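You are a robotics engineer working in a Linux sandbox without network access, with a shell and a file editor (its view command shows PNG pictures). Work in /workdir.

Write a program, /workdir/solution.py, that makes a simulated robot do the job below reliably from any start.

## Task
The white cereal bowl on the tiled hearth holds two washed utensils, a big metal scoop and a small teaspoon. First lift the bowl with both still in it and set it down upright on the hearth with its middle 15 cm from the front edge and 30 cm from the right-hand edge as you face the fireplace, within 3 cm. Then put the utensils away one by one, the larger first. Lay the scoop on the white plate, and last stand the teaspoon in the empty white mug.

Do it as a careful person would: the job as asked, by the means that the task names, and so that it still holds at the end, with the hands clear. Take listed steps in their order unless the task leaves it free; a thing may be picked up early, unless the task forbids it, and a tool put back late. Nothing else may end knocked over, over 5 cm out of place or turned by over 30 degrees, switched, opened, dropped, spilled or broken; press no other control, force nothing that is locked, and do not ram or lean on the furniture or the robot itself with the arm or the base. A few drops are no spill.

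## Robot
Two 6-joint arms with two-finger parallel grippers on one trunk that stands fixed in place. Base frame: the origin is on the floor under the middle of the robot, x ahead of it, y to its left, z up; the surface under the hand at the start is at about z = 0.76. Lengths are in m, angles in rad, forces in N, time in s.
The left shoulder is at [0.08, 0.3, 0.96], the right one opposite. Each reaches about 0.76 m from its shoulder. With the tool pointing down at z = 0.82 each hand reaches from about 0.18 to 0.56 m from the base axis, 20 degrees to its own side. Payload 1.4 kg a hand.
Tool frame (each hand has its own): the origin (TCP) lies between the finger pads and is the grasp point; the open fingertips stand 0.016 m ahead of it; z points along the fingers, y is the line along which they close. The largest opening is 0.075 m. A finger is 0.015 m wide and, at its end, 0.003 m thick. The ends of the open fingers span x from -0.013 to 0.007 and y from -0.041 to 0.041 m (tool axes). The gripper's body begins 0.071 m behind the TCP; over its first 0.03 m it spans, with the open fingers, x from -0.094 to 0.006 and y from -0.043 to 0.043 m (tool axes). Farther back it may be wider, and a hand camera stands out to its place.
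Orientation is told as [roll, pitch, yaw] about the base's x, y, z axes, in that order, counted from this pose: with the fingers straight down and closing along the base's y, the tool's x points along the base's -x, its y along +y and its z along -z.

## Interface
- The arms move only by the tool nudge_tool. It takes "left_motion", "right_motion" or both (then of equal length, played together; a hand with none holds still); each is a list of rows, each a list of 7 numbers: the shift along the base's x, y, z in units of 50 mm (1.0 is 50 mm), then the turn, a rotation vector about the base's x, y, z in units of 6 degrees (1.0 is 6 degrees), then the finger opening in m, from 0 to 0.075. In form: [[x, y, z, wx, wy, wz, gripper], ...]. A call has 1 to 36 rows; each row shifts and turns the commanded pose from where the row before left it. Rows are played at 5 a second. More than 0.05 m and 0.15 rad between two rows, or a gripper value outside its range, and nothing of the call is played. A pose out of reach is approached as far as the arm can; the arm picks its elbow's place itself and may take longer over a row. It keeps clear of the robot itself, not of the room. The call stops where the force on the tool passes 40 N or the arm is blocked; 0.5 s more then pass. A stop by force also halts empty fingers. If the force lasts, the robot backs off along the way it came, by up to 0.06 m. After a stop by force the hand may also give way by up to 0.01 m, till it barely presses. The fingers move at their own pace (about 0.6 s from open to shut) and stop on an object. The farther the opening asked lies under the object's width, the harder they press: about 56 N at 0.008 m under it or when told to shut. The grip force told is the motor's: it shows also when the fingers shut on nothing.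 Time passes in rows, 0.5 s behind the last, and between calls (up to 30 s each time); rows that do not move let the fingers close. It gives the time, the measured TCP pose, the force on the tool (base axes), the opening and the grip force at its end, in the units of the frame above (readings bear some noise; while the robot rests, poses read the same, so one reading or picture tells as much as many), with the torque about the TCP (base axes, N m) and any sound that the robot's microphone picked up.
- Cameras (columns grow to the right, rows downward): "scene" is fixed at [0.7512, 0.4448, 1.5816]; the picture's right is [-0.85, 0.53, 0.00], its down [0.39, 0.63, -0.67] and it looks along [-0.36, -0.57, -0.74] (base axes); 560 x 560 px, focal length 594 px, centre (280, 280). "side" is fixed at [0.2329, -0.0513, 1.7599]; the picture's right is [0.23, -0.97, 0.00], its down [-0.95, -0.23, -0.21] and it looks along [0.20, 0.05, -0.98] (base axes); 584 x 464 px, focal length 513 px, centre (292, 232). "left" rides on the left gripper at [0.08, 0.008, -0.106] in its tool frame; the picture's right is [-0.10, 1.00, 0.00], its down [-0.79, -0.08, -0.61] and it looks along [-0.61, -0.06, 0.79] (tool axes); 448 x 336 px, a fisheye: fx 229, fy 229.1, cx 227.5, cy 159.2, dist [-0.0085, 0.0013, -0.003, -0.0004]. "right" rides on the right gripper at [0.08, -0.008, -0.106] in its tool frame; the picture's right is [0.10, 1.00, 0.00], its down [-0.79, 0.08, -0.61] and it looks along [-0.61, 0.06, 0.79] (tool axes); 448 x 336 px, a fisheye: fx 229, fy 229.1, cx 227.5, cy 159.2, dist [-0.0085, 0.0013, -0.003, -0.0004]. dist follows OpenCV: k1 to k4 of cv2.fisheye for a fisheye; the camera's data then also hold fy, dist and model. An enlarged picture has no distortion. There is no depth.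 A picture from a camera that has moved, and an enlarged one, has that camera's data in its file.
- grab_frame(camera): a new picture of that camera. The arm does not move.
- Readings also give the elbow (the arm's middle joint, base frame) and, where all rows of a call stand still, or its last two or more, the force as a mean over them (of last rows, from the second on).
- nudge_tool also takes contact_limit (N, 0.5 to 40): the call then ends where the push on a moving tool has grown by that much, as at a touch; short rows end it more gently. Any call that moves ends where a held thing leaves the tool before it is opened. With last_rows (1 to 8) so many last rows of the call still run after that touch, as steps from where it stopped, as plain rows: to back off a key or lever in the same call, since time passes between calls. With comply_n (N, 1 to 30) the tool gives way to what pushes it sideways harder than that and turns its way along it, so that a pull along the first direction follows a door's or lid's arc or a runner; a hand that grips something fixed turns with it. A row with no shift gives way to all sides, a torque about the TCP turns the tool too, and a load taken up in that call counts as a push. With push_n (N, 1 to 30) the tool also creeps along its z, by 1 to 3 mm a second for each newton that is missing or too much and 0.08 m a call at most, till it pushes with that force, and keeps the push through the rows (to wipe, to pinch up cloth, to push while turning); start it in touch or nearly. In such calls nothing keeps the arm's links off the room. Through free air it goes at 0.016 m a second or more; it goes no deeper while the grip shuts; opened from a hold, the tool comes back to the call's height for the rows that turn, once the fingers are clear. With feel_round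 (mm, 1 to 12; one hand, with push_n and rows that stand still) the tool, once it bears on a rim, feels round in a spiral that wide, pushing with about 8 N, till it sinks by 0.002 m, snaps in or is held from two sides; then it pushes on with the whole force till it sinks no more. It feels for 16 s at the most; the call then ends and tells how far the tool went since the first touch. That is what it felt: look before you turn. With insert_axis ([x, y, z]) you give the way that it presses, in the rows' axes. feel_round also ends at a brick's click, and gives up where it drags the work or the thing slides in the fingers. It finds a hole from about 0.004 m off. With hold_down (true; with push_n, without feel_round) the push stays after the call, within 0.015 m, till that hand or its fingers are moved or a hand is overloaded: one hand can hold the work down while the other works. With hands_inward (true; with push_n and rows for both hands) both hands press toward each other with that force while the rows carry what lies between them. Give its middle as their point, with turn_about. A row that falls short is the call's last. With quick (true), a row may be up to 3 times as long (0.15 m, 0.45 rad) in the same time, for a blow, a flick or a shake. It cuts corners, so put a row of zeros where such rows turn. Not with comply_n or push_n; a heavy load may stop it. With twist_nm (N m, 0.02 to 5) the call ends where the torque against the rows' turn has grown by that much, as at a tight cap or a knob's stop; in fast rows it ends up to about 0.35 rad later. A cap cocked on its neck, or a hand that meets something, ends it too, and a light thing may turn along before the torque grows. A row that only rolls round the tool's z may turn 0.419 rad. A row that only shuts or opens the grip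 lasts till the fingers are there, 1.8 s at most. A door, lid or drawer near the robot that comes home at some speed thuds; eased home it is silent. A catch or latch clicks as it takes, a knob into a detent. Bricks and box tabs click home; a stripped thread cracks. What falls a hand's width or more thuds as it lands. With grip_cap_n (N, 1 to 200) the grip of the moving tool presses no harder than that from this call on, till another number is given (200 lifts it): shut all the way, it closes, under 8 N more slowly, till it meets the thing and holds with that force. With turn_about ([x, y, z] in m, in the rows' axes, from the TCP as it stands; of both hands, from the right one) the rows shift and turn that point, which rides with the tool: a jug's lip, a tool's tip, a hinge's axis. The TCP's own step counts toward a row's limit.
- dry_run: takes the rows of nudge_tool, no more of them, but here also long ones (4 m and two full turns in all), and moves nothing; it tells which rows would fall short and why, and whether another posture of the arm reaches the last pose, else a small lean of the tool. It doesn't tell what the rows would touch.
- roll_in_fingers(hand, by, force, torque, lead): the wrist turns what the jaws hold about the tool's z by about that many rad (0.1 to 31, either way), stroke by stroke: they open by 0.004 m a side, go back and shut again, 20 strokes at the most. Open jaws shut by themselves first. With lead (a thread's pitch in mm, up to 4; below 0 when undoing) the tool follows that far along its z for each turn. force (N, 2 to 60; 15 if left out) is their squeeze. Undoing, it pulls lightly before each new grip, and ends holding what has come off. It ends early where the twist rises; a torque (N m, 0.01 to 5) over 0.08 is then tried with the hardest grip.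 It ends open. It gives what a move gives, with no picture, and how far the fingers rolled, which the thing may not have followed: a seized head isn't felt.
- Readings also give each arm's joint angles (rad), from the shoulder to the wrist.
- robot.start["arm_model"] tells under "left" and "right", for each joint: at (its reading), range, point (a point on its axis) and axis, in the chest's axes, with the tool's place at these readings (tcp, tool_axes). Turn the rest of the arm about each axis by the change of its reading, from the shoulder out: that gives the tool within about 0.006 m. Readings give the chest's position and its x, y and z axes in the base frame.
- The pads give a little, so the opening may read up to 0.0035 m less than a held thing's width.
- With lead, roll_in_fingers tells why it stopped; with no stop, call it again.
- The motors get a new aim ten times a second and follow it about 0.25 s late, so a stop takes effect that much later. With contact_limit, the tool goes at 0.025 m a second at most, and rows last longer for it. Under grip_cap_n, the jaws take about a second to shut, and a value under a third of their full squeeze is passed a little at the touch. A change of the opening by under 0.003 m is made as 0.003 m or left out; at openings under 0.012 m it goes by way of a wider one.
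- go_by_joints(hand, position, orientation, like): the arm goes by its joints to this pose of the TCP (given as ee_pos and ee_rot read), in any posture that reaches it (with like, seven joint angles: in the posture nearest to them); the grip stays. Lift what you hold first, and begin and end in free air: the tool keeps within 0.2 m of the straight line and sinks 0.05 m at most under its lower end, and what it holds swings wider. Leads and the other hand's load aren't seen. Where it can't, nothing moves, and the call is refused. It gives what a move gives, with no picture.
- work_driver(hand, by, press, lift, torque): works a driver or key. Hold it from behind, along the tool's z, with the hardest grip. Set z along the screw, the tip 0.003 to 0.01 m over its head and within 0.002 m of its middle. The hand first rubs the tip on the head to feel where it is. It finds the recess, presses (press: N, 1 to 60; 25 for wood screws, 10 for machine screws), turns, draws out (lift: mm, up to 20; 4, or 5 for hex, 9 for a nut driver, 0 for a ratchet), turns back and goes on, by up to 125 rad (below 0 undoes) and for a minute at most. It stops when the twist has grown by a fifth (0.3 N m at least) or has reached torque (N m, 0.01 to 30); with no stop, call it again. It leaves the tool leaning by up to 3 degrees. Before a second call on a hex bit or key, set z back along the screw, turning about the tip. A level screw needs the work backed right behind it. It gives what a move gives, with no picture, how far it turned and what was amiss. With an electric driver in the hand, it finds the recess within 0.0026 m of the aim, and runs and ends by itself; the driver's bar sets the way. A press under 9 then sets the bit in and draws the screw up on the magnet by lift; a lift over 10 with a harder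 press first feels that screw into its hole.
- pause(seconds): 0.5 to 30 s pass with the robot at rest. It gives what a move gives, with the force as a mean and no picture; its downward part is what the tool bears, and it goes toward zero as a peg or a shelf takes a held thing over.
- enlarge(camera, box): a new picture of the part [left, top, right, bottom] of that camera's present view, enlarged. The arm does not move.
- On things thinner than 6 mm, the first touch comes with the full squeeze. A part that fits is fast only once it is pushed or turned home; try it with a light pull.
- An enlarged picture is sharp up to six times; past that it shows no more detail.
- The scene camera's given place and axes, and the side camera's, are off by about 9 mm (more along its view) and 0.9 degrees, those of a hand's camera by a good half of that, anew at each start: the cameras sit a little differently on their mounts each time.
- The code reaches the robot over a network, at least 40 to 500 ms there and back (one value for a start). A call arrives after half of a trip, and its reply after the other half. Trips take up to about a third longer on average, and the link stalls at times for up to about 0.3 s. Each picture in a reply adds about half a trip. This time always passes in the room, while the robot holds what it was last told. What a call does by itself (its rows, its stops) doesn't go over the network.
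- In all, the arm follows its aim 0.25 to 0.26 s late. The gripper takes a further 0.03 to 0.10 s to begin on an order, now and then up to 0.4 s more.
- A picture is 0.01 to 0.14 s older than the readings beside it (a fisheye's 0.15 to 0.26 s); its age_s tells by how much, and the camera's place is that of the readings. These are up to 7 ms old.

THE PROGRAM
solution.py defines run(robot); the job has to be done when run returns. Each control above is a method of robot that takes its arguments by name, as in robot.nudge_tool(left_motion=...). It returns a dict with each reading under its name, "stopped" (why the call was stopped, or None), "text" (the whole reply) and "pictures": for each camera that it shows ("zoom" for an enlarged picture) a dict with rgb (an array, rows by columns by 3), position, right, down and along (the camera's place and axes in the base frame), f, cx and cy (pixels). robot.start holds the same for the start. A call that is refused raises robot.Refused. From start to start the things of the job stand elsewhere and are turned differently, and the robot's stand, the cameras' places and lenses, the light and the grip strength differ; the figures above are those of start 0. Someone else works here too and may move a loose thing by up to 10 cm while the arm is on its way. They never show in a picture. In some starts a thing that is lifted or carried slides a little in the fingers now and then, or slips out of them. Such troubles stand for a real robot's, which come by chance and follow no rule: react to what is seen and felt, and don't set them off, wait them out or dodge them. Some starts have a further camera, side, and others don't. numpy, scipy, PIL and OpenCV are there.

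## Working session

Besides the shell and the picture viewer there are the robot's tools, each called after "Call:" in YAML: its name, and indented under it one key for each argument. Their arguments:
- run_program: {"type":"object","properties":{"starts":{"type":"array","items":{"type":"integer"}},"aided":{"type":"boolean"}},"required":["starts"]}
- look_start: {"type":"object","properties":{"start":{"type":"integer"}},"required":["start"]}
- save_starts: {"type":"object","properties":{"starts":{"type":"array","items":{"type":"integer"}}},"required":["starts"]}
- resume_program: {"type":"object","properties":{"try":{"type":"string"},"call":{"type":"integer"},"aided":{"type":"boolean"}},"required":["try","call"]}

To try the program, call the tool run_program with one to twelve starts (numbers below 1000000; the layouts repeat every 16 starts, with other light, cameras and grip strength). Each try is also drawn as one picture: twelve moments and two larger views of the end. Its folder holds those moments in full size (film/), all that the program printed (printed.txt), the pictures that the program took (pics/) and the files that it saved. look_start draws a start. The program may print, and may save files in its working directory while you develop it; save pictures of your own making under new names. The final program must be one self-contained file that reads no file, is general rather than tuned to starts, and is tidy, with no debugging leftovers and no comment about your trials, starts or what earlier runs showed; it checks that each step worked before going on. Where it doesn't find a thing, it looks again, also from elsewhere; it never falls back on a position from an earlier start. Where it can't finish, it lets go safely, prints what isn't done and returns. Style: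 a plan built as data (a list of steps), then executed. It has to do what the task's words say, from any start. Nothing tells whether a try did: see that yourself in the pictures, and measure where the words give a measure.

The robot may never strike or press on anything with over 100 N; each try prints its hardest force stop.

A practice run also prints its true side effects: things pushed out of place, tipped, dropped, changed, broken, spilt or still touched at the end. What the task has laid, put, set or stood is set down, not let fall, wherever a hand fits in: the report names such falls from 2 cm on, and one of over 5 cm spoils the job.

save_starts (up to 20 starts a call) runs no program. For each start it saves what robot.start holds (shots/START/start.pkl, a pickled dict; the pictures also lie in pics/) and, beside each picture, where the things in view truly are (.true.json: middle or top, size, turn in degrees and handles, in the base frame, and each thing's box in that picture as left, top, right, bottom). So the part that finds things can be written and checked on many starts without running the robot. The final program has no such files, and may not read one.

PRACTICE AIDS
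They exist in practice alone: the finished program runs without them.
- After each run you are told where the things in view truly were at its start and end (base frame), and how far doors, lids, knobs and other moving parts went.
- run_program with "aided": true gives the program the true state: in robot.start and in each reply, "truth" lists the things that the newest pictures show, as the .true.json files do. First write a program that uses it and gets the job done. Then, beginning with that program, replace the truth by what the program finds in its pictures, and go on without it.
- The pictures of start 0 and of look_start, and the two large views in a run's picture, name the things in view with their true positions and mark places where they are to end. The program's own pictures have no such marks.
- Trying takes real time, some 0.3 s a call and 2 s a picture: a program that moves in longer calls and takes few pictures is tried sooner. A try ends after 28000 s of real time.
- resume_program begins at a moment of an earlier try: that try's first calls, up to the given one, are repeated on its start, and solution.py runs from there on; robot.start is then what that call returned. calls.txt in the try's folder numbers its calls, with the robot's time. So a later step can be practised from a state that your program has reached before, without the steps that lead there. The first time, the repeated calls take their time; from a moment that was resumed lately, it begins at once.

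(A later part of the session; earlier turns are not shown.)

```bash
cd /workdir && ls && wc -l src/*.py && cat build.py && cat src/a_geom.py src/b_tiles.py src/c_shapes.py
```

```text
build.py
core.py
dbg.py
dev.py
exp1.py
exp2.py
exp3.py
exp3_body.py
exp4.py
exp4_body.py
hand_loc.pkl
mont.py
pics
runs
scoopfit.pkl
shapeviews.pkl
shots
solution.py
src
start0
t_balls.py
t_balls2.py
t_feas.py
t_fing.py
t_fing2.py
t_grid.py
t_hand.py
t_kin.py
t_model.py
t_plan.py
t_shape.py
t_shape2.py
t_sight.py
t_stiff.py
t_x.py
v
  213 src/a_geom.py
  120 src/b_tiles.py
   90 src/c_shapes.py
   84 src/d_kin.py
   53 src/e_body.py
  173 src/f_arm.py
  112 src/g_room.py
  166 src/h_grasps.py
   86 src/i_sight.py
 1097 total
import glob,sys
def source(extra=None):
    s=''.join(open(f).read() for f in sorted(glob.glob('/workdir/src/*.py')))
    if extra: s+='\n'+open(extra).read()
    return s
if __name__=='__main__':
    open('/workdir/core.py','w').write(source())
    open('/workdir/solution.py','w').write(source(sys.argv[1] if len(sys.argv)>1 else None))
import copy
from dataclasses import dataclass
from typing import Callable

import cv2
import numpy as np
from scipy import ndimage
from scipy.optimize import least_squares
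from scipy.spatial import cKDTree
from scipy.spatial.transform import Rotation

# ----------------------------------------------------------------------------- geometry

UP = np.array([0.0, 0.0, 1.0])
DEG = np.pi / 180


def unit(v):
    v = np.asarray(v, float)
    return v / (np.linalg.norm(v, axis=-1, keepdims=True) + 1e-12)


def heading(angle):
    """Level unit vectors for the given angles."""
    angle = np.asarray(angle, float)
    return np.stack([np.cos(angle), np.sin(angle), 0 * angle], -1)


def turn(vector):
    """Rotation matrices of rotation vectors."""
    vector = np.asarray(vector, float)
    return Rotation.from_rotvec(vector.reshape(-1, 3)).as_matrix().reshape(vector.shape + (3,))


def turn_vector(matrix):
    return Rotation.from_matrix(matrix.reshape(-1, 3, 3)).as_rotvec().reshape(matrix.shape[:-1])


def pose(rotation, place):
    """4 x 4 transforms from rotations and places."""
    rotation, place = np.asarray(rotation, float), np.asarray(place, float)
    out = np.zeros(np.broadcast_shapes(rotation.shape[:-2], place.shape[:-1]) + (4, 4))
    out[..., :3, :3], out[..., :3, 3], out[..., 3, 3] = rotation, place, 1
    return out


def inverse(t):
    back = np.swapaxes(t[..., :3, :3], -1, -2)
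    return pose(back, -np.einsum("...ij,...j->...i", back, t[..., :3, 3]))


def carry(t, points):
    """Points (n x 3) under one transform or a stack of them."""
    return points @ np.swapaxes(t[..., :3, :3], -1, -2) + t[..., None, :3, 3]


def shifted(t, shift):
    return pose(t[..., :3, :3], t[..., :3, 3] + shift)


def nudged(t, step):
    """t shifted by step[:3] and turned about its own origin by step[3:], in the room's axes."""
    return pose(turn(step[..., 3:]) @ t[..., :3, :3], t[..., :3, 3] + step[..., :3])


def step_between(a, b):
    """The step for which nudged(a, step) is b."""
    swing = b[..., :3, :3] @ np.swapaxes(a[..., :3, :3], -1, -2)
    return np.concatenate([b[..., :3, 3] - a[..., :3, 3], turn_vector(swing)], -1)


def combinations(*choices):
    """All ways to pick one value from each list, one to a row."""
    return np.stack([g.ravel() for g in np.meshgrid(*choices, indexing="ij")], -1).astype(float)


def wrapped(value, period=2 * np.pi):
    return (value + period / 2) % period - period / 2


def peak_offsets(profiles, step):
    """Place (from the middle) and height of the highest peak in each row."""
    rows = np.arange(len(profiles))
    best = profiles[:, 1:-1].argmax(1) + 1
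    before, top, after = (profiles[rows, best + k] for k in (-1, 0, 1))
    fine = np.clip(0.5 * (before - after) / np.minimum(before - 2 * top + after, -1e-9), -0.5, 0.5)
    return (best + fine - (profiles.shape[1] - 1) / 2) * step, top


def lookup(image, pixels):
    """Bilinear samples of an image at pixels (... x 2)."""
    flat = pixels.reshape(-1, 2).astype(np.float32)
    count = len(flat)
    flat = np.pad(flat, ((0, -count % 1024 if count else 1024), (0, 0))).reshape(-1, 1024, 2)
    values = cv2.remap(image, flat, None, cv2.INTER_LINEAR, borderMode=cv2.BORDER_REPLICATE)
    values = values.reshape((-1,) + image.shape[2:])[:count]
    return values.reshape(pixels.shape[:-1] + image.shape[2:])


# ----------------------------------------------------------------------------- pictures

class View:
    """A picture with its lens and its camera's pose (x right, y down, z along the view)."""

    def __init__(self, picture):
        self.rgb = np.asarray(picture["rgb"], np.float32)
        axes = np.array([picture["right"], picture["down"], picture["along"]], float).T
        self.told = pose(Rotation.from_matrix(axes).as_matrix(), picture["position"])
        self.pose = self.told
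        self.focal = np.array([picture["f"], picture.get("fy", picture["f"])], float)
        self.centre = np.array([picture["cx"], picture["cy"]], float) - 0.5
        self.fisheye = picture.get("dist") if picture.get("model") == "fisheye" else None
        self.size = np.array(self.rgb.shape[1::-1])
        self.log = np.log(cv2.GaussianBlur(self.rgb, (0, 0), 0.6) + 10)
        self.red = np.ascontiguousarray(self.log[..., 0] - self.log[..., 1])
        self.hidden = np.zeros(self.red.shape, np.float32)
        self._slopes = {}

    @property
    def place(self):
        return self.pose[:3, 3]

    def pixels(self, points, at=None):
        """Where points of the room show in the picture."""
        at = self.pose if at is None else at
        local = (points - at[:3, 3]) @ at[:3, :3]
        if self.fisheye is None:
            return self.centre + self.focal * local[..., :2] / np.maximum(local[..., 2:], 1e-4)
        aside = np.linalg.norm(local[..., :2], axis=-1, keepdims=True) + 1e-12
        angle = np.minimum(np.arctan2(aside, local[..., 2:]), 1.4)
        bent = angle * np.polyval(np.r_[self.fisheye[::-1], 1], angle ** 2)
        return self.centre + self.focal * bent * local[..., :2] / aside

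    def rays(self, pixels):
        """Directions in the room in which pixels look."""
        flat = (pixels - self.centre) / self.focal
        if self.fisheye is not None:
            bent = np.linalg.norm(flat, axis=-1, keepdims=True) + 1e-12
            angle = bent
            for _ in range(4):
                angle = bent / np.polyval(np.r_[self.fisheye[::-1], 1], angle ** 2)
            flat = flat / bent * np.tan(np.minimum(angle, 1.5))
        return unit(np.concatenate([flat, np.ones_like(flat[..., :1])], -1)) @ self.pose[:3, :3].T

    def inside(self, pixels, margin=2):
        ok = np.all((pixels >= margin) & (pixels <= self.size - 1 - margin), -1)
        if self.fisheye is not None:
            ok &= np.linalg.norm((pixels - self.centre) / self.focal, axis=-1) < 0.98
        return ok

    def shows(self, points):
        return self.inside(self.pixels(points))

    def sample(self, image, points):
        return lookup(image, self.pixels(points))

    def free(self, pixels):
        """Whether pixels lie in the picture and off the robot."""
        return self.inside(pixels) & (lookup(self.hidden, pixels) < 0.5)

    def detail(self, point):
        """Pixels per metre at a point."""
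        return self.focal[0] / np.linalg.norm(point - self.place)

    def slopes(self, blur):
        """Gradients of brightness and redness, scaled so that a step reads as its height."""
        blur = round(2 * np.log2(max(blur, 0.7))) / 2
        if blur not in self._slopes:
            both = cv2.GaussianBlur(np.dstack([self.log[..., 1], self.red]), (0, 0), 2 ** blur)
            gain = np.hypot(2 ** blur, 1.0) * 2.5 / 8
            self._slopes[blur] = np.dstack([cv2.Sobel(both, -1, 1 - k, k, scale=gain) for k in (0, 1)])
        return self._slopes[blur]

    def steps(self, pixels, normals, blur):
        """Steps of brightness and redness along normals, and across them."""
        slopes = lookup(self.slopes(blur), pixels)
        x, y = normals[..., :1], normals[..., 1:]
        return slopes[..., :2] * x + slopes[..., 2:] * y, slopes[..., 2:] * x - slopes[..., :2] * y

    def outline(self, points, tangents):
        """Pixels of points on curves, and the curves' normals in the picture."""
        pixels = self.pixels(points)
        way = unit(self.pixels(points + 1e-3 * tangents) - pixels)
        return pixels, way[..., ::-1] * [1, -1]


def climb(score, start, spread, rounds=6, crowd=120, seed=0):
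    """Maximise score (a function of a stack of vectors) by sampling ever closer round the best ones."""
    rng = np.random.default_rng(seed)
    best, shape = np.array(start, float), np.diag(np.square(spread))
    middle, top = best, -np.inf
    for _ in range(rounds):
        tries = np.r_[[best, middle], middle + rng.normal(size=(crowd, len(best))) @ np.linalg.cholesky(shape).T]
        values = score(tries)
        elite = tries[np.argsort(-values)[:crowd // 8]]
        best, top = elite[0], values.max()
        shape = 0.8 * (elite - middle).T @ (elite - middle) / len(elite) + 0.12 * shape
        middle = elite.mean(0)
    return best, top


def onto_level(origin, directions, height):
    """Where rays meet a level plane."""
    reach = (height - origin[..., 2:]) / np.minimum(directions[..., 2:], -1e-3)
    return origin + directions * reach


def level_grid(middle, half, cell, height):
    """A square raster of points on a level plane; rows go along x, columns along y."""
    steps = np.arange(-half, half + cell / 2, cell)
    x, y = np.meshgrid(middle[0] + steps, middle[1] + steps, indexing="ij")
    return np.stack([x, y, np.full_like(x, height)], -1)


# ----------------------------------------------------------------------------- the tiled hearth

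TILE = 0.1235
GROUT = 0.007


def grout_evidence(view, frame, half, cell=0.002):
    """How much each place of a raster on the hearth looks like a joint that runs along y, or along x."""
    points = carry(frame, level_grid((0, 0), half, cell, 0))
    pixels = view.pixels(points)
    seen = view.inside(pixels)
    pale = -lookup(view.red, pixels)
    maps = []
    for axis in (0, 1):
        smooth = ndimage.gaussian_filter(pale, np.roll([0.0015, 0.005], axis) / cell)
        gap = int(round(1.2 * GROUT / cell))
        ridge = smooth - np.maximum(np.roll(smooth, gap, axis), np.roll(smooth, -gap, axis))
        maps.append((np.clip(ridge - 0.03, 0, 0.12) / 0.12 * seen).astype(np.float32))
    return maps


def guess_tiles(view, middle):
    """A frame on a crossing of the joints near middle, with its axes along them, as the view places it."""
    half, cell = 0.4, 0.002
    weight = np.maximum(*grout_evidence(view, pose(np.eye(3), middle), half, cell))
    places = np.argwhere(weight > 0.3) * cell - half
    angles = np.arange(0, 180) * DEG
    waves = np.exp(2j * np.pi / TILE * (places @ heading(angles)[:, :2].T)).sum(0)
    best = np.argmax(np.abs(waves[:90]) + np.abs(waves[90:]))
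    phases = np.angle(waves[[best, best + 90]]) * TILE / (2 * np.pi)
    axes = turn(angles[best] * UP)
    return pose(axes, middle + axes[:, :2] @ phases)


def joint_samples(view, tiles, reach):
    """Points on the joints that the view shows sharply enough, with the directions across them."""
    foot = carry(inverse(tiles), view.place[None])[0]
    lines = np.arange(-int(reach / TILE) - 1, int(reach / TILE) + 2)
    along = (lines[:, None] + np.linspace(0.14, 0.86, 6)).ravel()
    a, b = (g.ravel() for g in np.meshgrid(lines, along))
    cells = np.r_[np.c_[a, b], np.c_[b, a]] + np.round(foot[:2] / TILE)
    points = carry(tiles, np.c_[cells * TILE, np.zeros(len(cells))])
    across = np.repeat(tiles[:3, :2].T, len(a), 0)
    width = np.linalg.norm(view.pixels(points + GROUT * across) - view.pixels(points), axis=1)
    keep = view.shows(points) & (width > 1.0) & (np.linalg.norm(points - view.place, axis=1) < reach)
    return points[keep], across[keep]


def fit_to_tiles(view, tiles, start, spread, ranges=(0.024, 0.012, 0.006, 0.004)):
    """Camera pose that lays the joints on the picture, near start.

    Returns the pose, the number of joint pieces that agree and the pose's information matrix.
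    """
    view.pose = start
    reach = 0.5 + 1.3 * (start[2, 3] - tiles[2, 3])
    prior = np.diag(np.repeat(spread, 3) ** -2.0)
    count, information = 0, prior
    for span in ranges:
        points, across = joint_samples(view, tiles, reach)
        if len(points) < 12:
            return view.pose, 0, prior
        cell, gap = 0.001, int(round(1.2 * GROUT / 0.001))
        offsets = np.arange(-int(span / cell) - gap, int(span / cell) + gap + 1) * cell
        lengthwise = np.cross(UP, across)[:, None, None] * np.linspace(-0.008, 0.008, 5)[:, None]
        patch = points[:, None, None] + across[:, None, None] * offsets[:, None, None] + lengthwise
        pale = ndimage.gaussian_filter1d(-view.sample(view.red, patch).mean(2), 2.0, axis=1)
        before, after = pale[:, :-2 * gap], pale[:, 2 * gap:]
        shift, _ = peak_offsets(pale[:, gap:-gap] - (before + after) / 2, cell)
        ridge = pale[:, gap:-gap] - np.maximum(before, after)
        strength = ridge[np.arange(len(points)), np.rint(shift / cell + ridge.shape[1] // 2).astype(int)]
        found = strength > 0.06
        if found.sum() < 12:
            return view.pose, 0, prior
        points, across = points[found], across[found]
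        rays = unit(points + across * shift[found, None] - view.place) @ view.pose[:3, :3]
        per_metre = np.linalg.norm(view.pixels(points + 1e-3 * across) - view.pixels(points), axis=1) * 1e3
        noise = np.hypot(0.0004, 0.4 / per_metre)

        def misses(at):
            hits = onto_level(at[:3, 3], rays @ at[:3, :3].T, tiles[2, 3])
            return np.sum((hits - points) * across, 1)

        for scale in span * np.array([0.5, 0.3, 0.2, 0.15]):
            miss = misses(view.pose)
            slopes = np.array([misses(nudged(view.pose, 1e-5 * e)) - miss for e in np.eye(6)]).T / 1e-5
            weight = 1 / (1 + (miss / np.maximum(scale, 1.5 * noise)) ** 2) ** 2 / noise ** 2
            information = slopes.T @ (slopes * weight[:, None]) + prior
            pull = slopes.T @ (weight * miss) + prior @ step_between(start, view.pose)
            view.pose = nudged(view.pose, -np.linalg.solve(information, pull))
        count = int(np.sum(np.abs(misses(view.pose)) < 2 * noise))
    return view.pose, count, information


def search_tiles(view, tiles, start, pivot, span):
    """Poses within span of turning about pivot that roughly lay the joints on the picture, best first."""
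    view.pose = start
    half, cell = 0.5, 0.002
    foot = np.round(carry(inverse(tiles), view.place[None])[0] / TILE) * [TILE, TILE, 0]
    frame = tiles @ pose(np.eye(3), foot)
    rng = np.random.default_rng(0)
    steps = np.arange(-span, span + 1e-6, 1.2 * DEG)
    swings = np.stack(np.meshgrid(steps, steps, steps, indexing="ij"), -1).reshape(-1, 3)
    rotations = turn(swings)
    poses = pose(rotations, pivot - rotations @ pivot) @ start
    local = inverse(frame) @ poses
    score = np.zeros(len(poses))
    for axis, evidence in enumerate(grout_evidence(view, frame, half, cell)):
        places = np.argwhere(evidence > 0.5) * cell - half
        points = carry(frame, np.c_[places, np.zeros(len(places))])
        weight = np.linalg.norm(points - view.place, axis=1) ** -2.0
        if len(points) < 50:
            continue
        rays = (points[rng.choice(len(points), 250, p=weight / weight.sum())] - view.place) @ start[:3, :3]
        hits = onto_level(local[:, None, :3, 3], rays @ np.swapaxes(local[:, :3, :3], 1, 2), 0)
        score += np.exp(-0.5 * (wrapped(hits[..., axis], TILE) / 0.006) ** 2).mean(1)
    cube = score.reshape((len(steps),) * 3)
    peaks = np.flatnonzero((cube == ndimage.maximum_filter(cube, 3)).ravel())
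    return poses[peaks[np.argsort(-score[peaks])][:3]]


# ----------------------------------------------------------------------------- shapes of the things

def resampled(corners, spacing):
    """Evenly spaced points on a polyline."""
    corners = np.asarray(corners, float)
    run = np.r_[0, np.cumsum(np.linalg.norm(np.diff(corners, axis=0), axis=1))]
    stops = np.linspace(0, run[-1], max(2, int(run[-1] / spacing) + 1))
    return np.stack([np.interp(stops, run, column) for column in corners.T], -1)


def revolved(profile):
    """Points on the surface that a profile (radius, height) sweeps about z."""
    rings = [r * heading(np.linspace(0, 2 * np.pi, int(r * 3000) + 2)) + h * UP
             for r, h in resampled(profile, 0.002)]
    return np.concatenate(rings)


def table_values(table, cells):
    """Entries of a 3-d table at the nearest cells; 1 outside it."""
    flat = cells.reshape(-1, 3).T
    return ndimage.map_coordinates(table, flat, order=0, cval=1.0).reshape(cells.shape[:-1])


class Shape:
    """A surface in its own frame, with a table of distances to it and a coarse cover of balls."""

    CELL, RANGE = 0.002, 0.07

    def __init__(self, surface, thickness, spacing):
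        self.surface = surface
        self.low = surface.min(0) - self.RANGE
        empty = np.ones(((surface.max(0) + self.RANGE - self.low) / self.CELL).astype(int) + 2, bool)
        empty[tuple(np.rint((surface - self.low) / self.CELL).astype(int).T)] = False
        self.table = (ndimage.distance_transform_edt(empty) * self.CELL - thickness / 2).astype(np.float32)
        _, picks = np.unique(np.floor(surface / spacing), axis=0, return_index=True)
        self.balls = np.c_[surface[picks], np.full(len(picks), thickness / 2)]

    def distance(self, at, points):
        return table_values(self.table, ((points - at[:3, 3]) @ at[:3, :3] - self.low) / self.CELL)


# Crockery: the origin is under the middle, the profile runs through the middle of the wall.
BOWL_PROFILE = [(0, 0.007), (0.033, 0.007), (0.045, 0.015), (0.056, 0.026), (0.064, 0.04), (0.07, 0.054),
                (0.073, 0.066)]
PLATE_PROFILE = [(0, 0.007), (0.064, 0.007), (0.08, 0.012), (0.098, 0.018)]
MUG_PROFILE = [(0, 0.006), (0.037, 0.006), (0.0375, 0.093)]
MUG_HANDLE = [(0.038, 0, 0.078), (0.058, 0, 0.082), (0.071, 0, 0.068), (0.071, 0, 0.046), (0.056, 0, 0.028),
              (0.038, 0, 0.024)]

# Scoop: the origin is where the handle meets the back plate, x runs along the handle, z to the open side.
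SCOOP_SECTIONS = np.array(  # x, half width, height of the edge, height of the keel
    [(0, 0.0353, 0.012, -0.018), (-0.03, 0.0372, 0.015, -0.016), (-0.06, 0.0375, 0.0163, -0.0145),
     (-0.08, 0.0372, 0.0155, -0.013), (-0.1, 0.0353, 0.012, -0.012), (-0.113, 0.032, 0.007, -0.010),
     (-0.123, 0.0245, 0.002, -0.008), (-0.13, 0.013, -0.003, -0.007), (-0.133, 0, -0.006, -0.006)])
SCOOP_HANDLE = np.array([(0, 0.008), (0.018, 0.007), (0.04, 0.008), (0.06, 0.0095), (0.074, 0.0097),
                         (0.082, 0.0075), (0.087, 0)])  # x, radius

# Teaspoon: the origin is its middle, x runs toward the hollow's tip, z to the hollow's open side.
SPOON_SECTIONS = np.array(  # x, half width, height
    [(-0.07, 0.001, 0.003), (-0.066, 0.0045, 0.003), (-0.055, 0.0052, 0.002), (-0.03, 0.0038, 0.004),
     (0, 0.0022, 0.006), (0.016, 0.0022, 0.005), (0.024, 0.005, 0.001), (0.032, 0.012, 0), (0.044, 0.0145, 0),
     (0.057, 0.012, 0.001), (0.066, 0.0065, 0.002), (0.07, 0, 0.002)])


def scoop_surface():
    arc = np.linspace(0, np.pi, 60)
    parts = [revolved(SCOOP_HANDLE[:, ::-1])[:, [2, 0, 1]]]
    for x, width, edge, keel in resampled(SCOOP_SECTIONS, 0.002):
        parts.append(np.c_[0 * arc + x, width * np.cos(arc), edge + (keel - edge) * np.sin(arc) ** 0.8])
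    back = parts[1]
    return np.concatenate(parts + [back[0] * UP + (back - back[0] * UP) * k for k in np.linspace(0, 1, 16)])


def spoon_surface():
    across = np.linspace(-1, 1, 15)
    return np.concatenate([np.c_[0 * across + x, width * across,
                                 height - max(0, width - 0.005) * 0.7 * (1 - across ** 2)]
                           for x, width, height in resampled(SPOON_SECTIONS, 0.002)])


SHAPES = {
    "bowl": Shape(np.r_[revolved(BOWL_PROFILE), revolved([(0.032, 0.002), (0.032, 0.007)])], 0.004, 0.022),
    "plate": Shape(revolved(PLATE_PROFILE), 0.004, 0.03),
    "mug": Shape(np.concatenate([revolved(MUG_PROFILE)] + [resampled(MUG_HANDLE, 0.002) + (0, y, 0)
                                                           for y in (-0.005, 0, 0.005)]), 0.005, 0.02),
    "scoop": Shape(scoop_surface(), 0.002, 0.014),
    "spoon": Shape(spoon_surface(), 0.002, 0.008),
}
```

```bash
cd /workdir && cat src/d_kin.py src/e_body.py src/f_arm.py
```

```text
# ----------------------------------------------------------------------------- arm kinematics

FINGERS_DOWN = np.diag([-1.0, 1.0, -1.0])
MOVING = [0, 1, 3, 4, 5, 6]
LEAST_BEND = 0.52  # with a straighter elbow the readings can't be trusted


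class Linkage:
    """Kinematics of one arm: a turntable, three pitch joints, a wrist swing and a roll."""

    def __init__(self, model, chest):
        self.at = np.array(model["at"])[MOVING]
        self.low, self.high = np.array(model["range"])[MOVING].T
        self.points = np.array(model["point"])[MOVING] + chest
        self.axes = unit(np.array(model["axis"])[MOVING])
        rotation = Rotation.from_matrix(np.array(model["tool_axes"]).T).as_matrix()
        self.home = pose(rotation, np.array(model["tcp"]) + chest)
        base, shoulder, elbow, forearm_end, swing, roll = self.points
        wrist = roll + self.axes[5] * ((swing - roll) @ self.axes[5])
        self.base = np.r_[base[:2], shoulder[2]]
        self.offset = np.linalg.norm(shoulder - self.base)
        self.lengths = np.linalg.norm(np.diff([shoulder, elbow, forearm_end, wrist], axis=0), axis=1)
        self.wrist_in_tool = carry(inverse(self.home), wrist[None])[0]
        self.zero, _ = self._angles(self.home)
        moved = [self._angles(self.tool(self.at + 0.01 * e))[0] - self.zero for e in np.eye(6)]
        self.signs = np.sign(np.diag(moved))

    def _angles(self, tool):
        """Joint angles up to sign and zero, and the elbow's bend (below 0: beyond a straight arm)."""
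        wrist = tool[..., :3, :3] @ self.wrist_in_tool + tool[..., :3, 3] - self.base
        azimuth = np.arctan2(wrist[..., 1], wrist[..., 0])
        out = heading(azimuth)
        side = np.cross(UP, out)
        along = tool[..., :3, 2]
        hand = np.arctan2(np.sum(along * out, -1), -along[..., 2])
        upper, fore, last = self.lengths
        r = np.sum(wrist * out, -1) - self.offset - last * np.sin(hand)
        h = wrist[..., 2] + last * np.cos(hand)
        span = np.hypot(r, h)
        bend = np.arccos(np.clip((span ** 2 - upper ** 2 - fore ** 2) / (2 * upper * fore), -1, 1))
        lift = np.arctan2(h, r) + np.arctan2(fore * np.sin(bend), upper + fore * np.cos(bend))
        swing = np.arcsin(np.clip(np.sum(along * side, -1), -1, 1))
        hinge = unit(np.cross(side, along))
        roll = np.arctan2(np.sum(hinge * tool[..., :3, 1], -1), np.sum(hinge * tool[..., :3, 0], -1))
        return np.stack([azimuth, lift, bend, hand - lift + bend, swing, roll], -1), np.where(
            bend > 0, bend, 10 * (upper + fore - span))

    def joints(self, tool):
        """Joint angles for tool poses, and their least distance from a limit (below 0: out of reach)."""
        angles, bend = self._angles(tool)
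        joints = self.at + self.signs * wrapped(angles - self.zero)
        margin = np.minimum(joints - self.low, self.high - joints).min(-1)
        return joints, np.minimum(margin, bend - LEAST_BEND)

    def frames(self, joints):
        """How each link has moved from its place in the model."""
        moved, result = np.eye(4), []
        for k in range(6):
            rotation = turn((joints[..., k, None] - self.at[k]) * self.axes[k])
            moved = moved @ pose(rotation, self.points[k] - rotation @ self.points[k])
            result.append(moved)
        return result

    def tool(self, joints):
        return self.frames(joints)[-1] @ self.home

    def hinges(self, joints):
        """Points and axes of the six joints."""
        frames = np.stack(self.frames(joints), -3)
        axes = np.einsum("...kij,kj->...ki", frames[..., :3, :3], self.axes)
        return np.einsum("...kij,kj->...ki", frames[..., :3, :3], self.points) + frames[..., :3, 3], axes


def read_pose(reply, side):
    rotation = Rotation.from_euler("xyz", reply[side + "_ee_rot"]).as_matrix() @ FINGERS_DOWN
    return pose(rotation, reply[side + "_ee_pos"])


def tool_pose(place, azimuth, lean, roll=0.0):
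    """A tool that leans forward from straight down, toward azimuth, and is rolled about its own axis."""
    azimuth, lean, roll = (np.asarray(a, float)[..., None] for a in (azimuth, lean, roll))
    return pose(turn(azimuth * UP) @ turn(lean * [0, -1, 0]) @ FINGERS_DOWN @ turn(roll * UP), place)


# Balls (x, y, z, radius) that cover the hand, in the tool frame; a finger's y counts from its pad.
FINGER_BALLS = np.array(
    [(0, 0.002, 0.011, 0.0045), (-0.002, 0.003, 0.001, 0.006), (-0.002, 0.006, -0.013, 0.007),
     (-0.015, 0.006, -0.015, 0.007), (-0.003, 0.010, -0.030, 0.010), (-0.022, 0.010, -0.030, 0.009),
     (-0.004, 0.014, -0.046, 0.011), (-0.024, 0.014, -0.045, 0.011), (-0.042, 0.014, -0.044, 0.011)]
    + [(x, 0.016, z, 0.012) for x in (-0.005, -0.025, -0.045, -0.064, -0.083) for z in (-0.062, -0.082)])
PALM_BALLS = np.array(
    [(x, y, -0.086, 0.016) for x in (-0.009, -0.033, -0.056, -0.079) for y in (-0.028, 0, 0.028)]
    + [(-0.044, 0, -0.122, 0.033), (-0.044, 0, -0.166, 0.04), (-0.088, 0, -0.112, 0.021),
       (0.09, 0, -0.119, 0.026), (0.055, 0, -0.122, 0.014), (0.03, 0, -0.124, 0.012),
       (0.005, 0, -0.126, 0.012)])

# Balls on the arm: the share of each of the six joints' points in the ball's middle, and its radius.
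UPPER_ARM_BALLS = [(0, 1 - k, k, 0, 0, 0, 0.045) for k in np.linspace(0, 0.8, 5)]
LIMB_BALLS = np.array(
    [(0, 0, 0, 0.5, 0.5, 0, 0.04), (0, 0, 0, 0, 1, 0, 0.056), (0, 0, 0, 0, 0, 1, 0.04)]
    + [(0, 0, 1 - k, k, 0, 0, 0.045) for k in np.linspace(0, 1, 6)] + UPPER_ARM_BALLS)


def hand_balls(opening):
    finger = FINGER_BALLS + [0, opening / 2, 0, 0]
    return np.r_[finger, finger * [1, -1, 1, 1], PALM_BALLS]


# A finger's outline as its hand's camera sees it: up the outer side, over the tip, down the pad.
FINGER_OUTLINE = [(0.005, 0.016, -0.030), (0.005, 0.013, -0.023), (0.005, 0.0102, -0.017),
                  (0.005, 0.0077, -0.0105), (0.005, 0.0057, 0.002), (0.005, 0.0035, 0.0135),
                  (0.005, 0.0025, 0.0156), (0.005, 0.0005, 0.0156), (-0.0045, 0, 0.0152), (-0.011, 0, 0.009),
                  (-0.018, 0, 0.002), (-0.0215, 0, -0.0035)]


def finger_shift(views, mount, opening):
    """Where the fingers really are in the tool frame, from pictures taken with the hand wide open."""
    line = resampled(FINGER_OUTLINE, 0.0012) + [0, opening / 2, 0]
    lines = [line, line * [1, -1, 1]]
    points = np.concatenate(lines)
    tangents = np.concatenate([unit(np.gradient(part, axis=0)) for part in lines])
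    lens = copy.copy(views[0])
    lens.pose = mount

    def score(steps, blur):
        moves = nudged(np.eye(4), steps)
        pixels, normals = lens.outline(carry(moves, points), tangents)
        found = [np.linalg.norm(view.steps(pixels, normals, blur)[0] * [1, 1.5], axis=-1) for view in views]
        return np.mean([np.tanh(f / 0.5).mean(-1) for f in found], 0) - np.sum(steps[:, 3:] ** 2, 1) * 20

    shifts = combinations(*[np.arange(-0.02, 0.021, 0.002)] * 3, 0, 0, 0)
    step = shifts[score(shifts, 2).argmax()]
    for blur, spread in ((1.4, 0.0015), (0.7, 0.0005)):
        step, _ = climb(lambda steps: score(steps, blur), step, [spread] * 3 + [0.004] * 3)
    return nudged(np.eye(4), step)


# ----------------------------------------------------------------------------- one arm

WIDE = 0.075
# How far the readings may be off: joint zeros, the arm's mount, the hand's mount, sag of the joints.
FLAW_SPREAD = np.array([0.02] * 6 + [0.015] * 3 + [0.012] * 3 + [0.008] * 3 + [0.01] * 3
                       + [0.003] * 3 + [0.01] * 3)
LINK_MASSES = np.array([0, 1.4, 1.0, 0.45, 0.4, 0.6])
STIFFNESS = np.array([90, 90, 90, 10, 10, 10])  # of the joints, N m / rad
WEIGHTS = {"bowl": (4.0, (0, 0, 0.03)), "scoop": (0.9, (-0.03, 0, 0)), "spoon": (0.2, (0, 0, 0))}  # N, and where
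MOST_LEAD = np.repeat([0.018, 0.07], 3)
BRISK, STEADY, GENTLE = (0.04, 0.12), (0.014, 0.05), (0.006, 0.025)  # shift and turn per row


def line(start, end, count=12):
    """Poses from start to end, shifting and turning evenly."""
    return nudged(start, np.linspace(0, 1, count)[:, None] * step_between(start, end))


class Arm:
    """Keeps apart what an arm is told (aim), what it reads (read) and where its fingers truly are (tool)."""

    def __init__(self, robot, side):
        self.robot, self.side = robot, side
        self.link = Linkage(robot.start["arm_model"][side], np.array(robot.start["chest position"]))
        self.note(robot.start)
        self.aim, self.opening = self.read, WIDE
        self.mount = inverse(self.read) @ View(robot.start["pictures"][side]).told
        self.fingers = np.eye(4)
        self.information, self.evidence = np.diag(FLAW_SPREAD ** -2.0), np.zeros(len(FLAW_SPREAD))
        self.flaws, self.leftover = np.zeros(len(FLAW_SPREAD)), np.zeros(6)
        self.load, self.bearing = {}, False

    def note(self, reply):
        self.read = read_pose(reply, self.side)
        self.width = reply[self.side + "_width"]

    def _effects(self, read):
        """How each of the arm's flaws moves the hand away from a read pose."""
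        points, axes = self.link.hinges(self.link.joints(read)[0])
        tcp, rotation = read[..., None, :3, 3], np.swapaxes(read[..., :3, :3], -1, -2)
        by_joint = np.concatenate([np.cross(axes, tcp - points), axes], -1)
        palm = carry(read, np.array([[-0.044, 0, -0.09]]))
        middles = np.concatenate([(points[..., :3, :] + points[..., 1:4, :]) / 2, points[..., 4:, :], palm], -2)
        levers = middles[..., None, :, :] - points[..., :, None, :]
        weights = -9.8 * np.triu(np.tile(LINK_MASSES, (6, 1)))[..., None] * UP
        torques = np.sum(np.cross(levers, weights).sum(-2) * axes, -1, keepdims=True)
        room, none = np.eye(3) + 0 * rotation, 0 * rotation
        parts = [(room, none), (np.cross(room, tcp - self.link.base), room), (rotation, none), (none, rotation)]
        rows = [by_joint] + [np.concatenate(part, -1) for part in parts] + [by_joint * torques]
        return np.swapaxes(np.concatenate(rows, -2), -1, -2)

    def _error(self, read):
        return self._effects(read) @ self.flaws + self.leftover

    @property
    def camera(self):
        return nudged(self.read, self._error(self.read)) @ self.mount

    @property
    def tool(self):
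        return self.truly(self.read)

    def truly(self, read):
        """Where the fingers are at these readings."""
        return nudged(read, self._error(read)) @ self.fingers

    def doubt(self):
        """Spread of the camera's angle, as far as the flaws are still unknown."""
        effects = self._effects(self.read)
        return np.sqrt(np.trace((effects @ np.linalg.solve(self.information, effects.T))[3:, 3:]))

    def learn(self, camera, information):
        """Take in where a picture showed the hand's camera to be."""
        seen, effects = step_between(self.read, camera @ inverse(self.mount)), self._effects(self.read)
        lever = np.eye(6)
        lever[:3, 3:] = np.cross(np.eye(3), self.read[:3, 3] - camera[:3, 3]).T
        blur = lever @ np.linalg.inv(information) @ lever.T
        whim = np.diag([0.001] * 3 + [0.004] * 3) ** 2 * (16 if self.load else 1)
        weight = np.linalg.inv(blur + whim)
        if not self.load:
            self.information += effects.T @ weight @ effects
            self.evidence += effects.T @ weight @ seen
            self.flaws = np.linalg.solve(self.information, self.evidence)
        self.leftover = whim @ weight @ (seen - effects @ self.flaws)

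    def reading_for(self, tool):
        """What the arm reads when its fingers are at tool."""
        nominal = tool @ inverse(self.fingers)
        return nudged(nominal, -self._error(nudged(nominal, -self._error(nominal))))

    def sag(self, read):
        """How far the weight of the load pulls the soft arm from its aim."""
        points, axes = self.link.hinges(self.link.joints(read)[0])
        torques = np.zeros(axes.shape[:-1])
        for name, held in self.load.items() if self.bearing else ():
            weight, middle = WEIGHTS[name]
            torques += np.sum(np.cross(carry(read @ held, np.array([middle])) - points, -weight * UP) * axes, -1)
        by_joint = np.concatenate([np.cross(axes, read[..., None, :3, 3] - points), axes], -1)
        return np.sum(by_joint * (torques / STIFFNESS)[..., None], -2)

    def margin(self, tool):
        """How far within the joints' limits a stack of poses lies."""
        margin = self.link.joints(tool)[1]
        near = (margin > -0.8) & (margin < 0.6)
        if near.any():
            margin[near] = self.link.joints(nudged(tool[near] @ inverse(self.fingers),
                                                   -self._error(tool[near])))[1]
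        return margin

    def balls(self, tool, opening):
        """Balls (x, y, z, radius) that cover the hand, the wrist and the forearm."""
        hand = hand_balls(opening)
        points, _ = self.link.hinges(self.link.joints(tool)[0])
        limbs = np.einsum("bk,...kj->...bj", LIMB_BALLS[:, :6], points)
        middles = np.concatenate([carry(tool, hand[:, :3]), limbs], -2)
        radii = np.broadcast_to(np.r_[hand[:, 3], LIMB_BALLS[:, 6]], middles.shape[:-1])
        return np.concatenate([middles, radii[..., None]], -1)

    def play(self, aims, **options):
        """Send the arm through these aims, one to a row. Returns why it stopped early, or None."""
        for first in range(0, len(aims), 36):
            batch = np.concatenate([self.aim[None], aims[first:first + 36]])
            steps = step_between(batch[:-1], batch[1:]) / np.repeat([0.05, 6 * DEG], 3)
            rows = np.c_[steps, np.full(len(steps), self.opening)].tolist()
            reply = self.robot.nudge_tool(**{self.side + "_motion": rows}, **options)
            self.note(reply)
            self.aim = self.read if reply["stopped"] else batch[-1]
            if reply["stopped"]:
                return reply["stopped"]
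        return None

    def follow(self, path, pace, keep_lead=False, **options):
        """Move the fingers along a path that begins about where they are, easing in and out.

        The aim runs ahead of the soft arm; keep_lead keeps that lead, for a move that goes on the same way.
        """
        reads = self.reading_for(path)
        aims = nudged(reads, -self.sag(reads))
        lead = (step_between(self.read, self.aim) + self.sag(self.read)) * keep_lead
        lead = np.clip(lead, -MOST_LEAD, MOST_LEAD)
        fade = np.linspace(1, 0, len(aims))[:, None]
        aims = nudged(aims, fade * step_between(aims[0], self.aim) + (1 - fade) * lead)
        steps = step_between(aims[:-1], aims[1:])
        effort = np.maximum(*(np.linalg.norm(steps[:, k:k + 3], axis=1) / pace[k // 3] for k in (0, 3))) + 1e-9
        rows = np.arange(1, int(effort.sum()) + 5)
        speed = np.minimum(np.minimum(rows, rows[::-1]) / 4, 1)
        stops = np.interp(np.cumsum(speed) / speed.sum() * effort.sum(), np.r_[0, np.cumsum(effort)],
                          np.arange(len(aims)))
        whole = np.minimum(stops.astype(int), len(steps) - 1)
        return self.play(nudged(aims[whole], steps[whole] * (stops - whole)[:, None]), **options)

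    def miss(self, tool):
        """Distance from a pose; a turn counts by what it moves 0.1 m away."""
        step = step_between(self.tool, tool)
        return max(np.linalg.norm(step[:3]), 0.1 * np.linalg.norm(step[3:]))

    def reach(self, tool, pace=GENTLE, within=0.0015, **options):
        """Go straight to a pose, making up on the way for what the arm trails."""
        way = line(self.tool, tool)
        short = np.clip(1 - 0.015 / max(self.miss(tool), 1e-6), 0, 1)
        stop = self.follow(line(way[0], way[int(short * 11)]), pace, **options) if short > 0.3 else None
        for _ in range(3):
            if stop or self.miss(tool) < within:
                break
            stop = self.follow(line(self.tool, tool), GENTLE, keep_lead=True, **options)
        return stop

    def set_fingers(self, *openings):
        """Go through these openings, one to a row, with the arm at rest."""
        self.opening = openings[-1]
        rows = [[0.0] * 6 + [float(opening)] for opening in openings + openings[-1:] * 2]
        self.note(self.robot.nudge_tool(**{self.side + "_motion": rows}))
```

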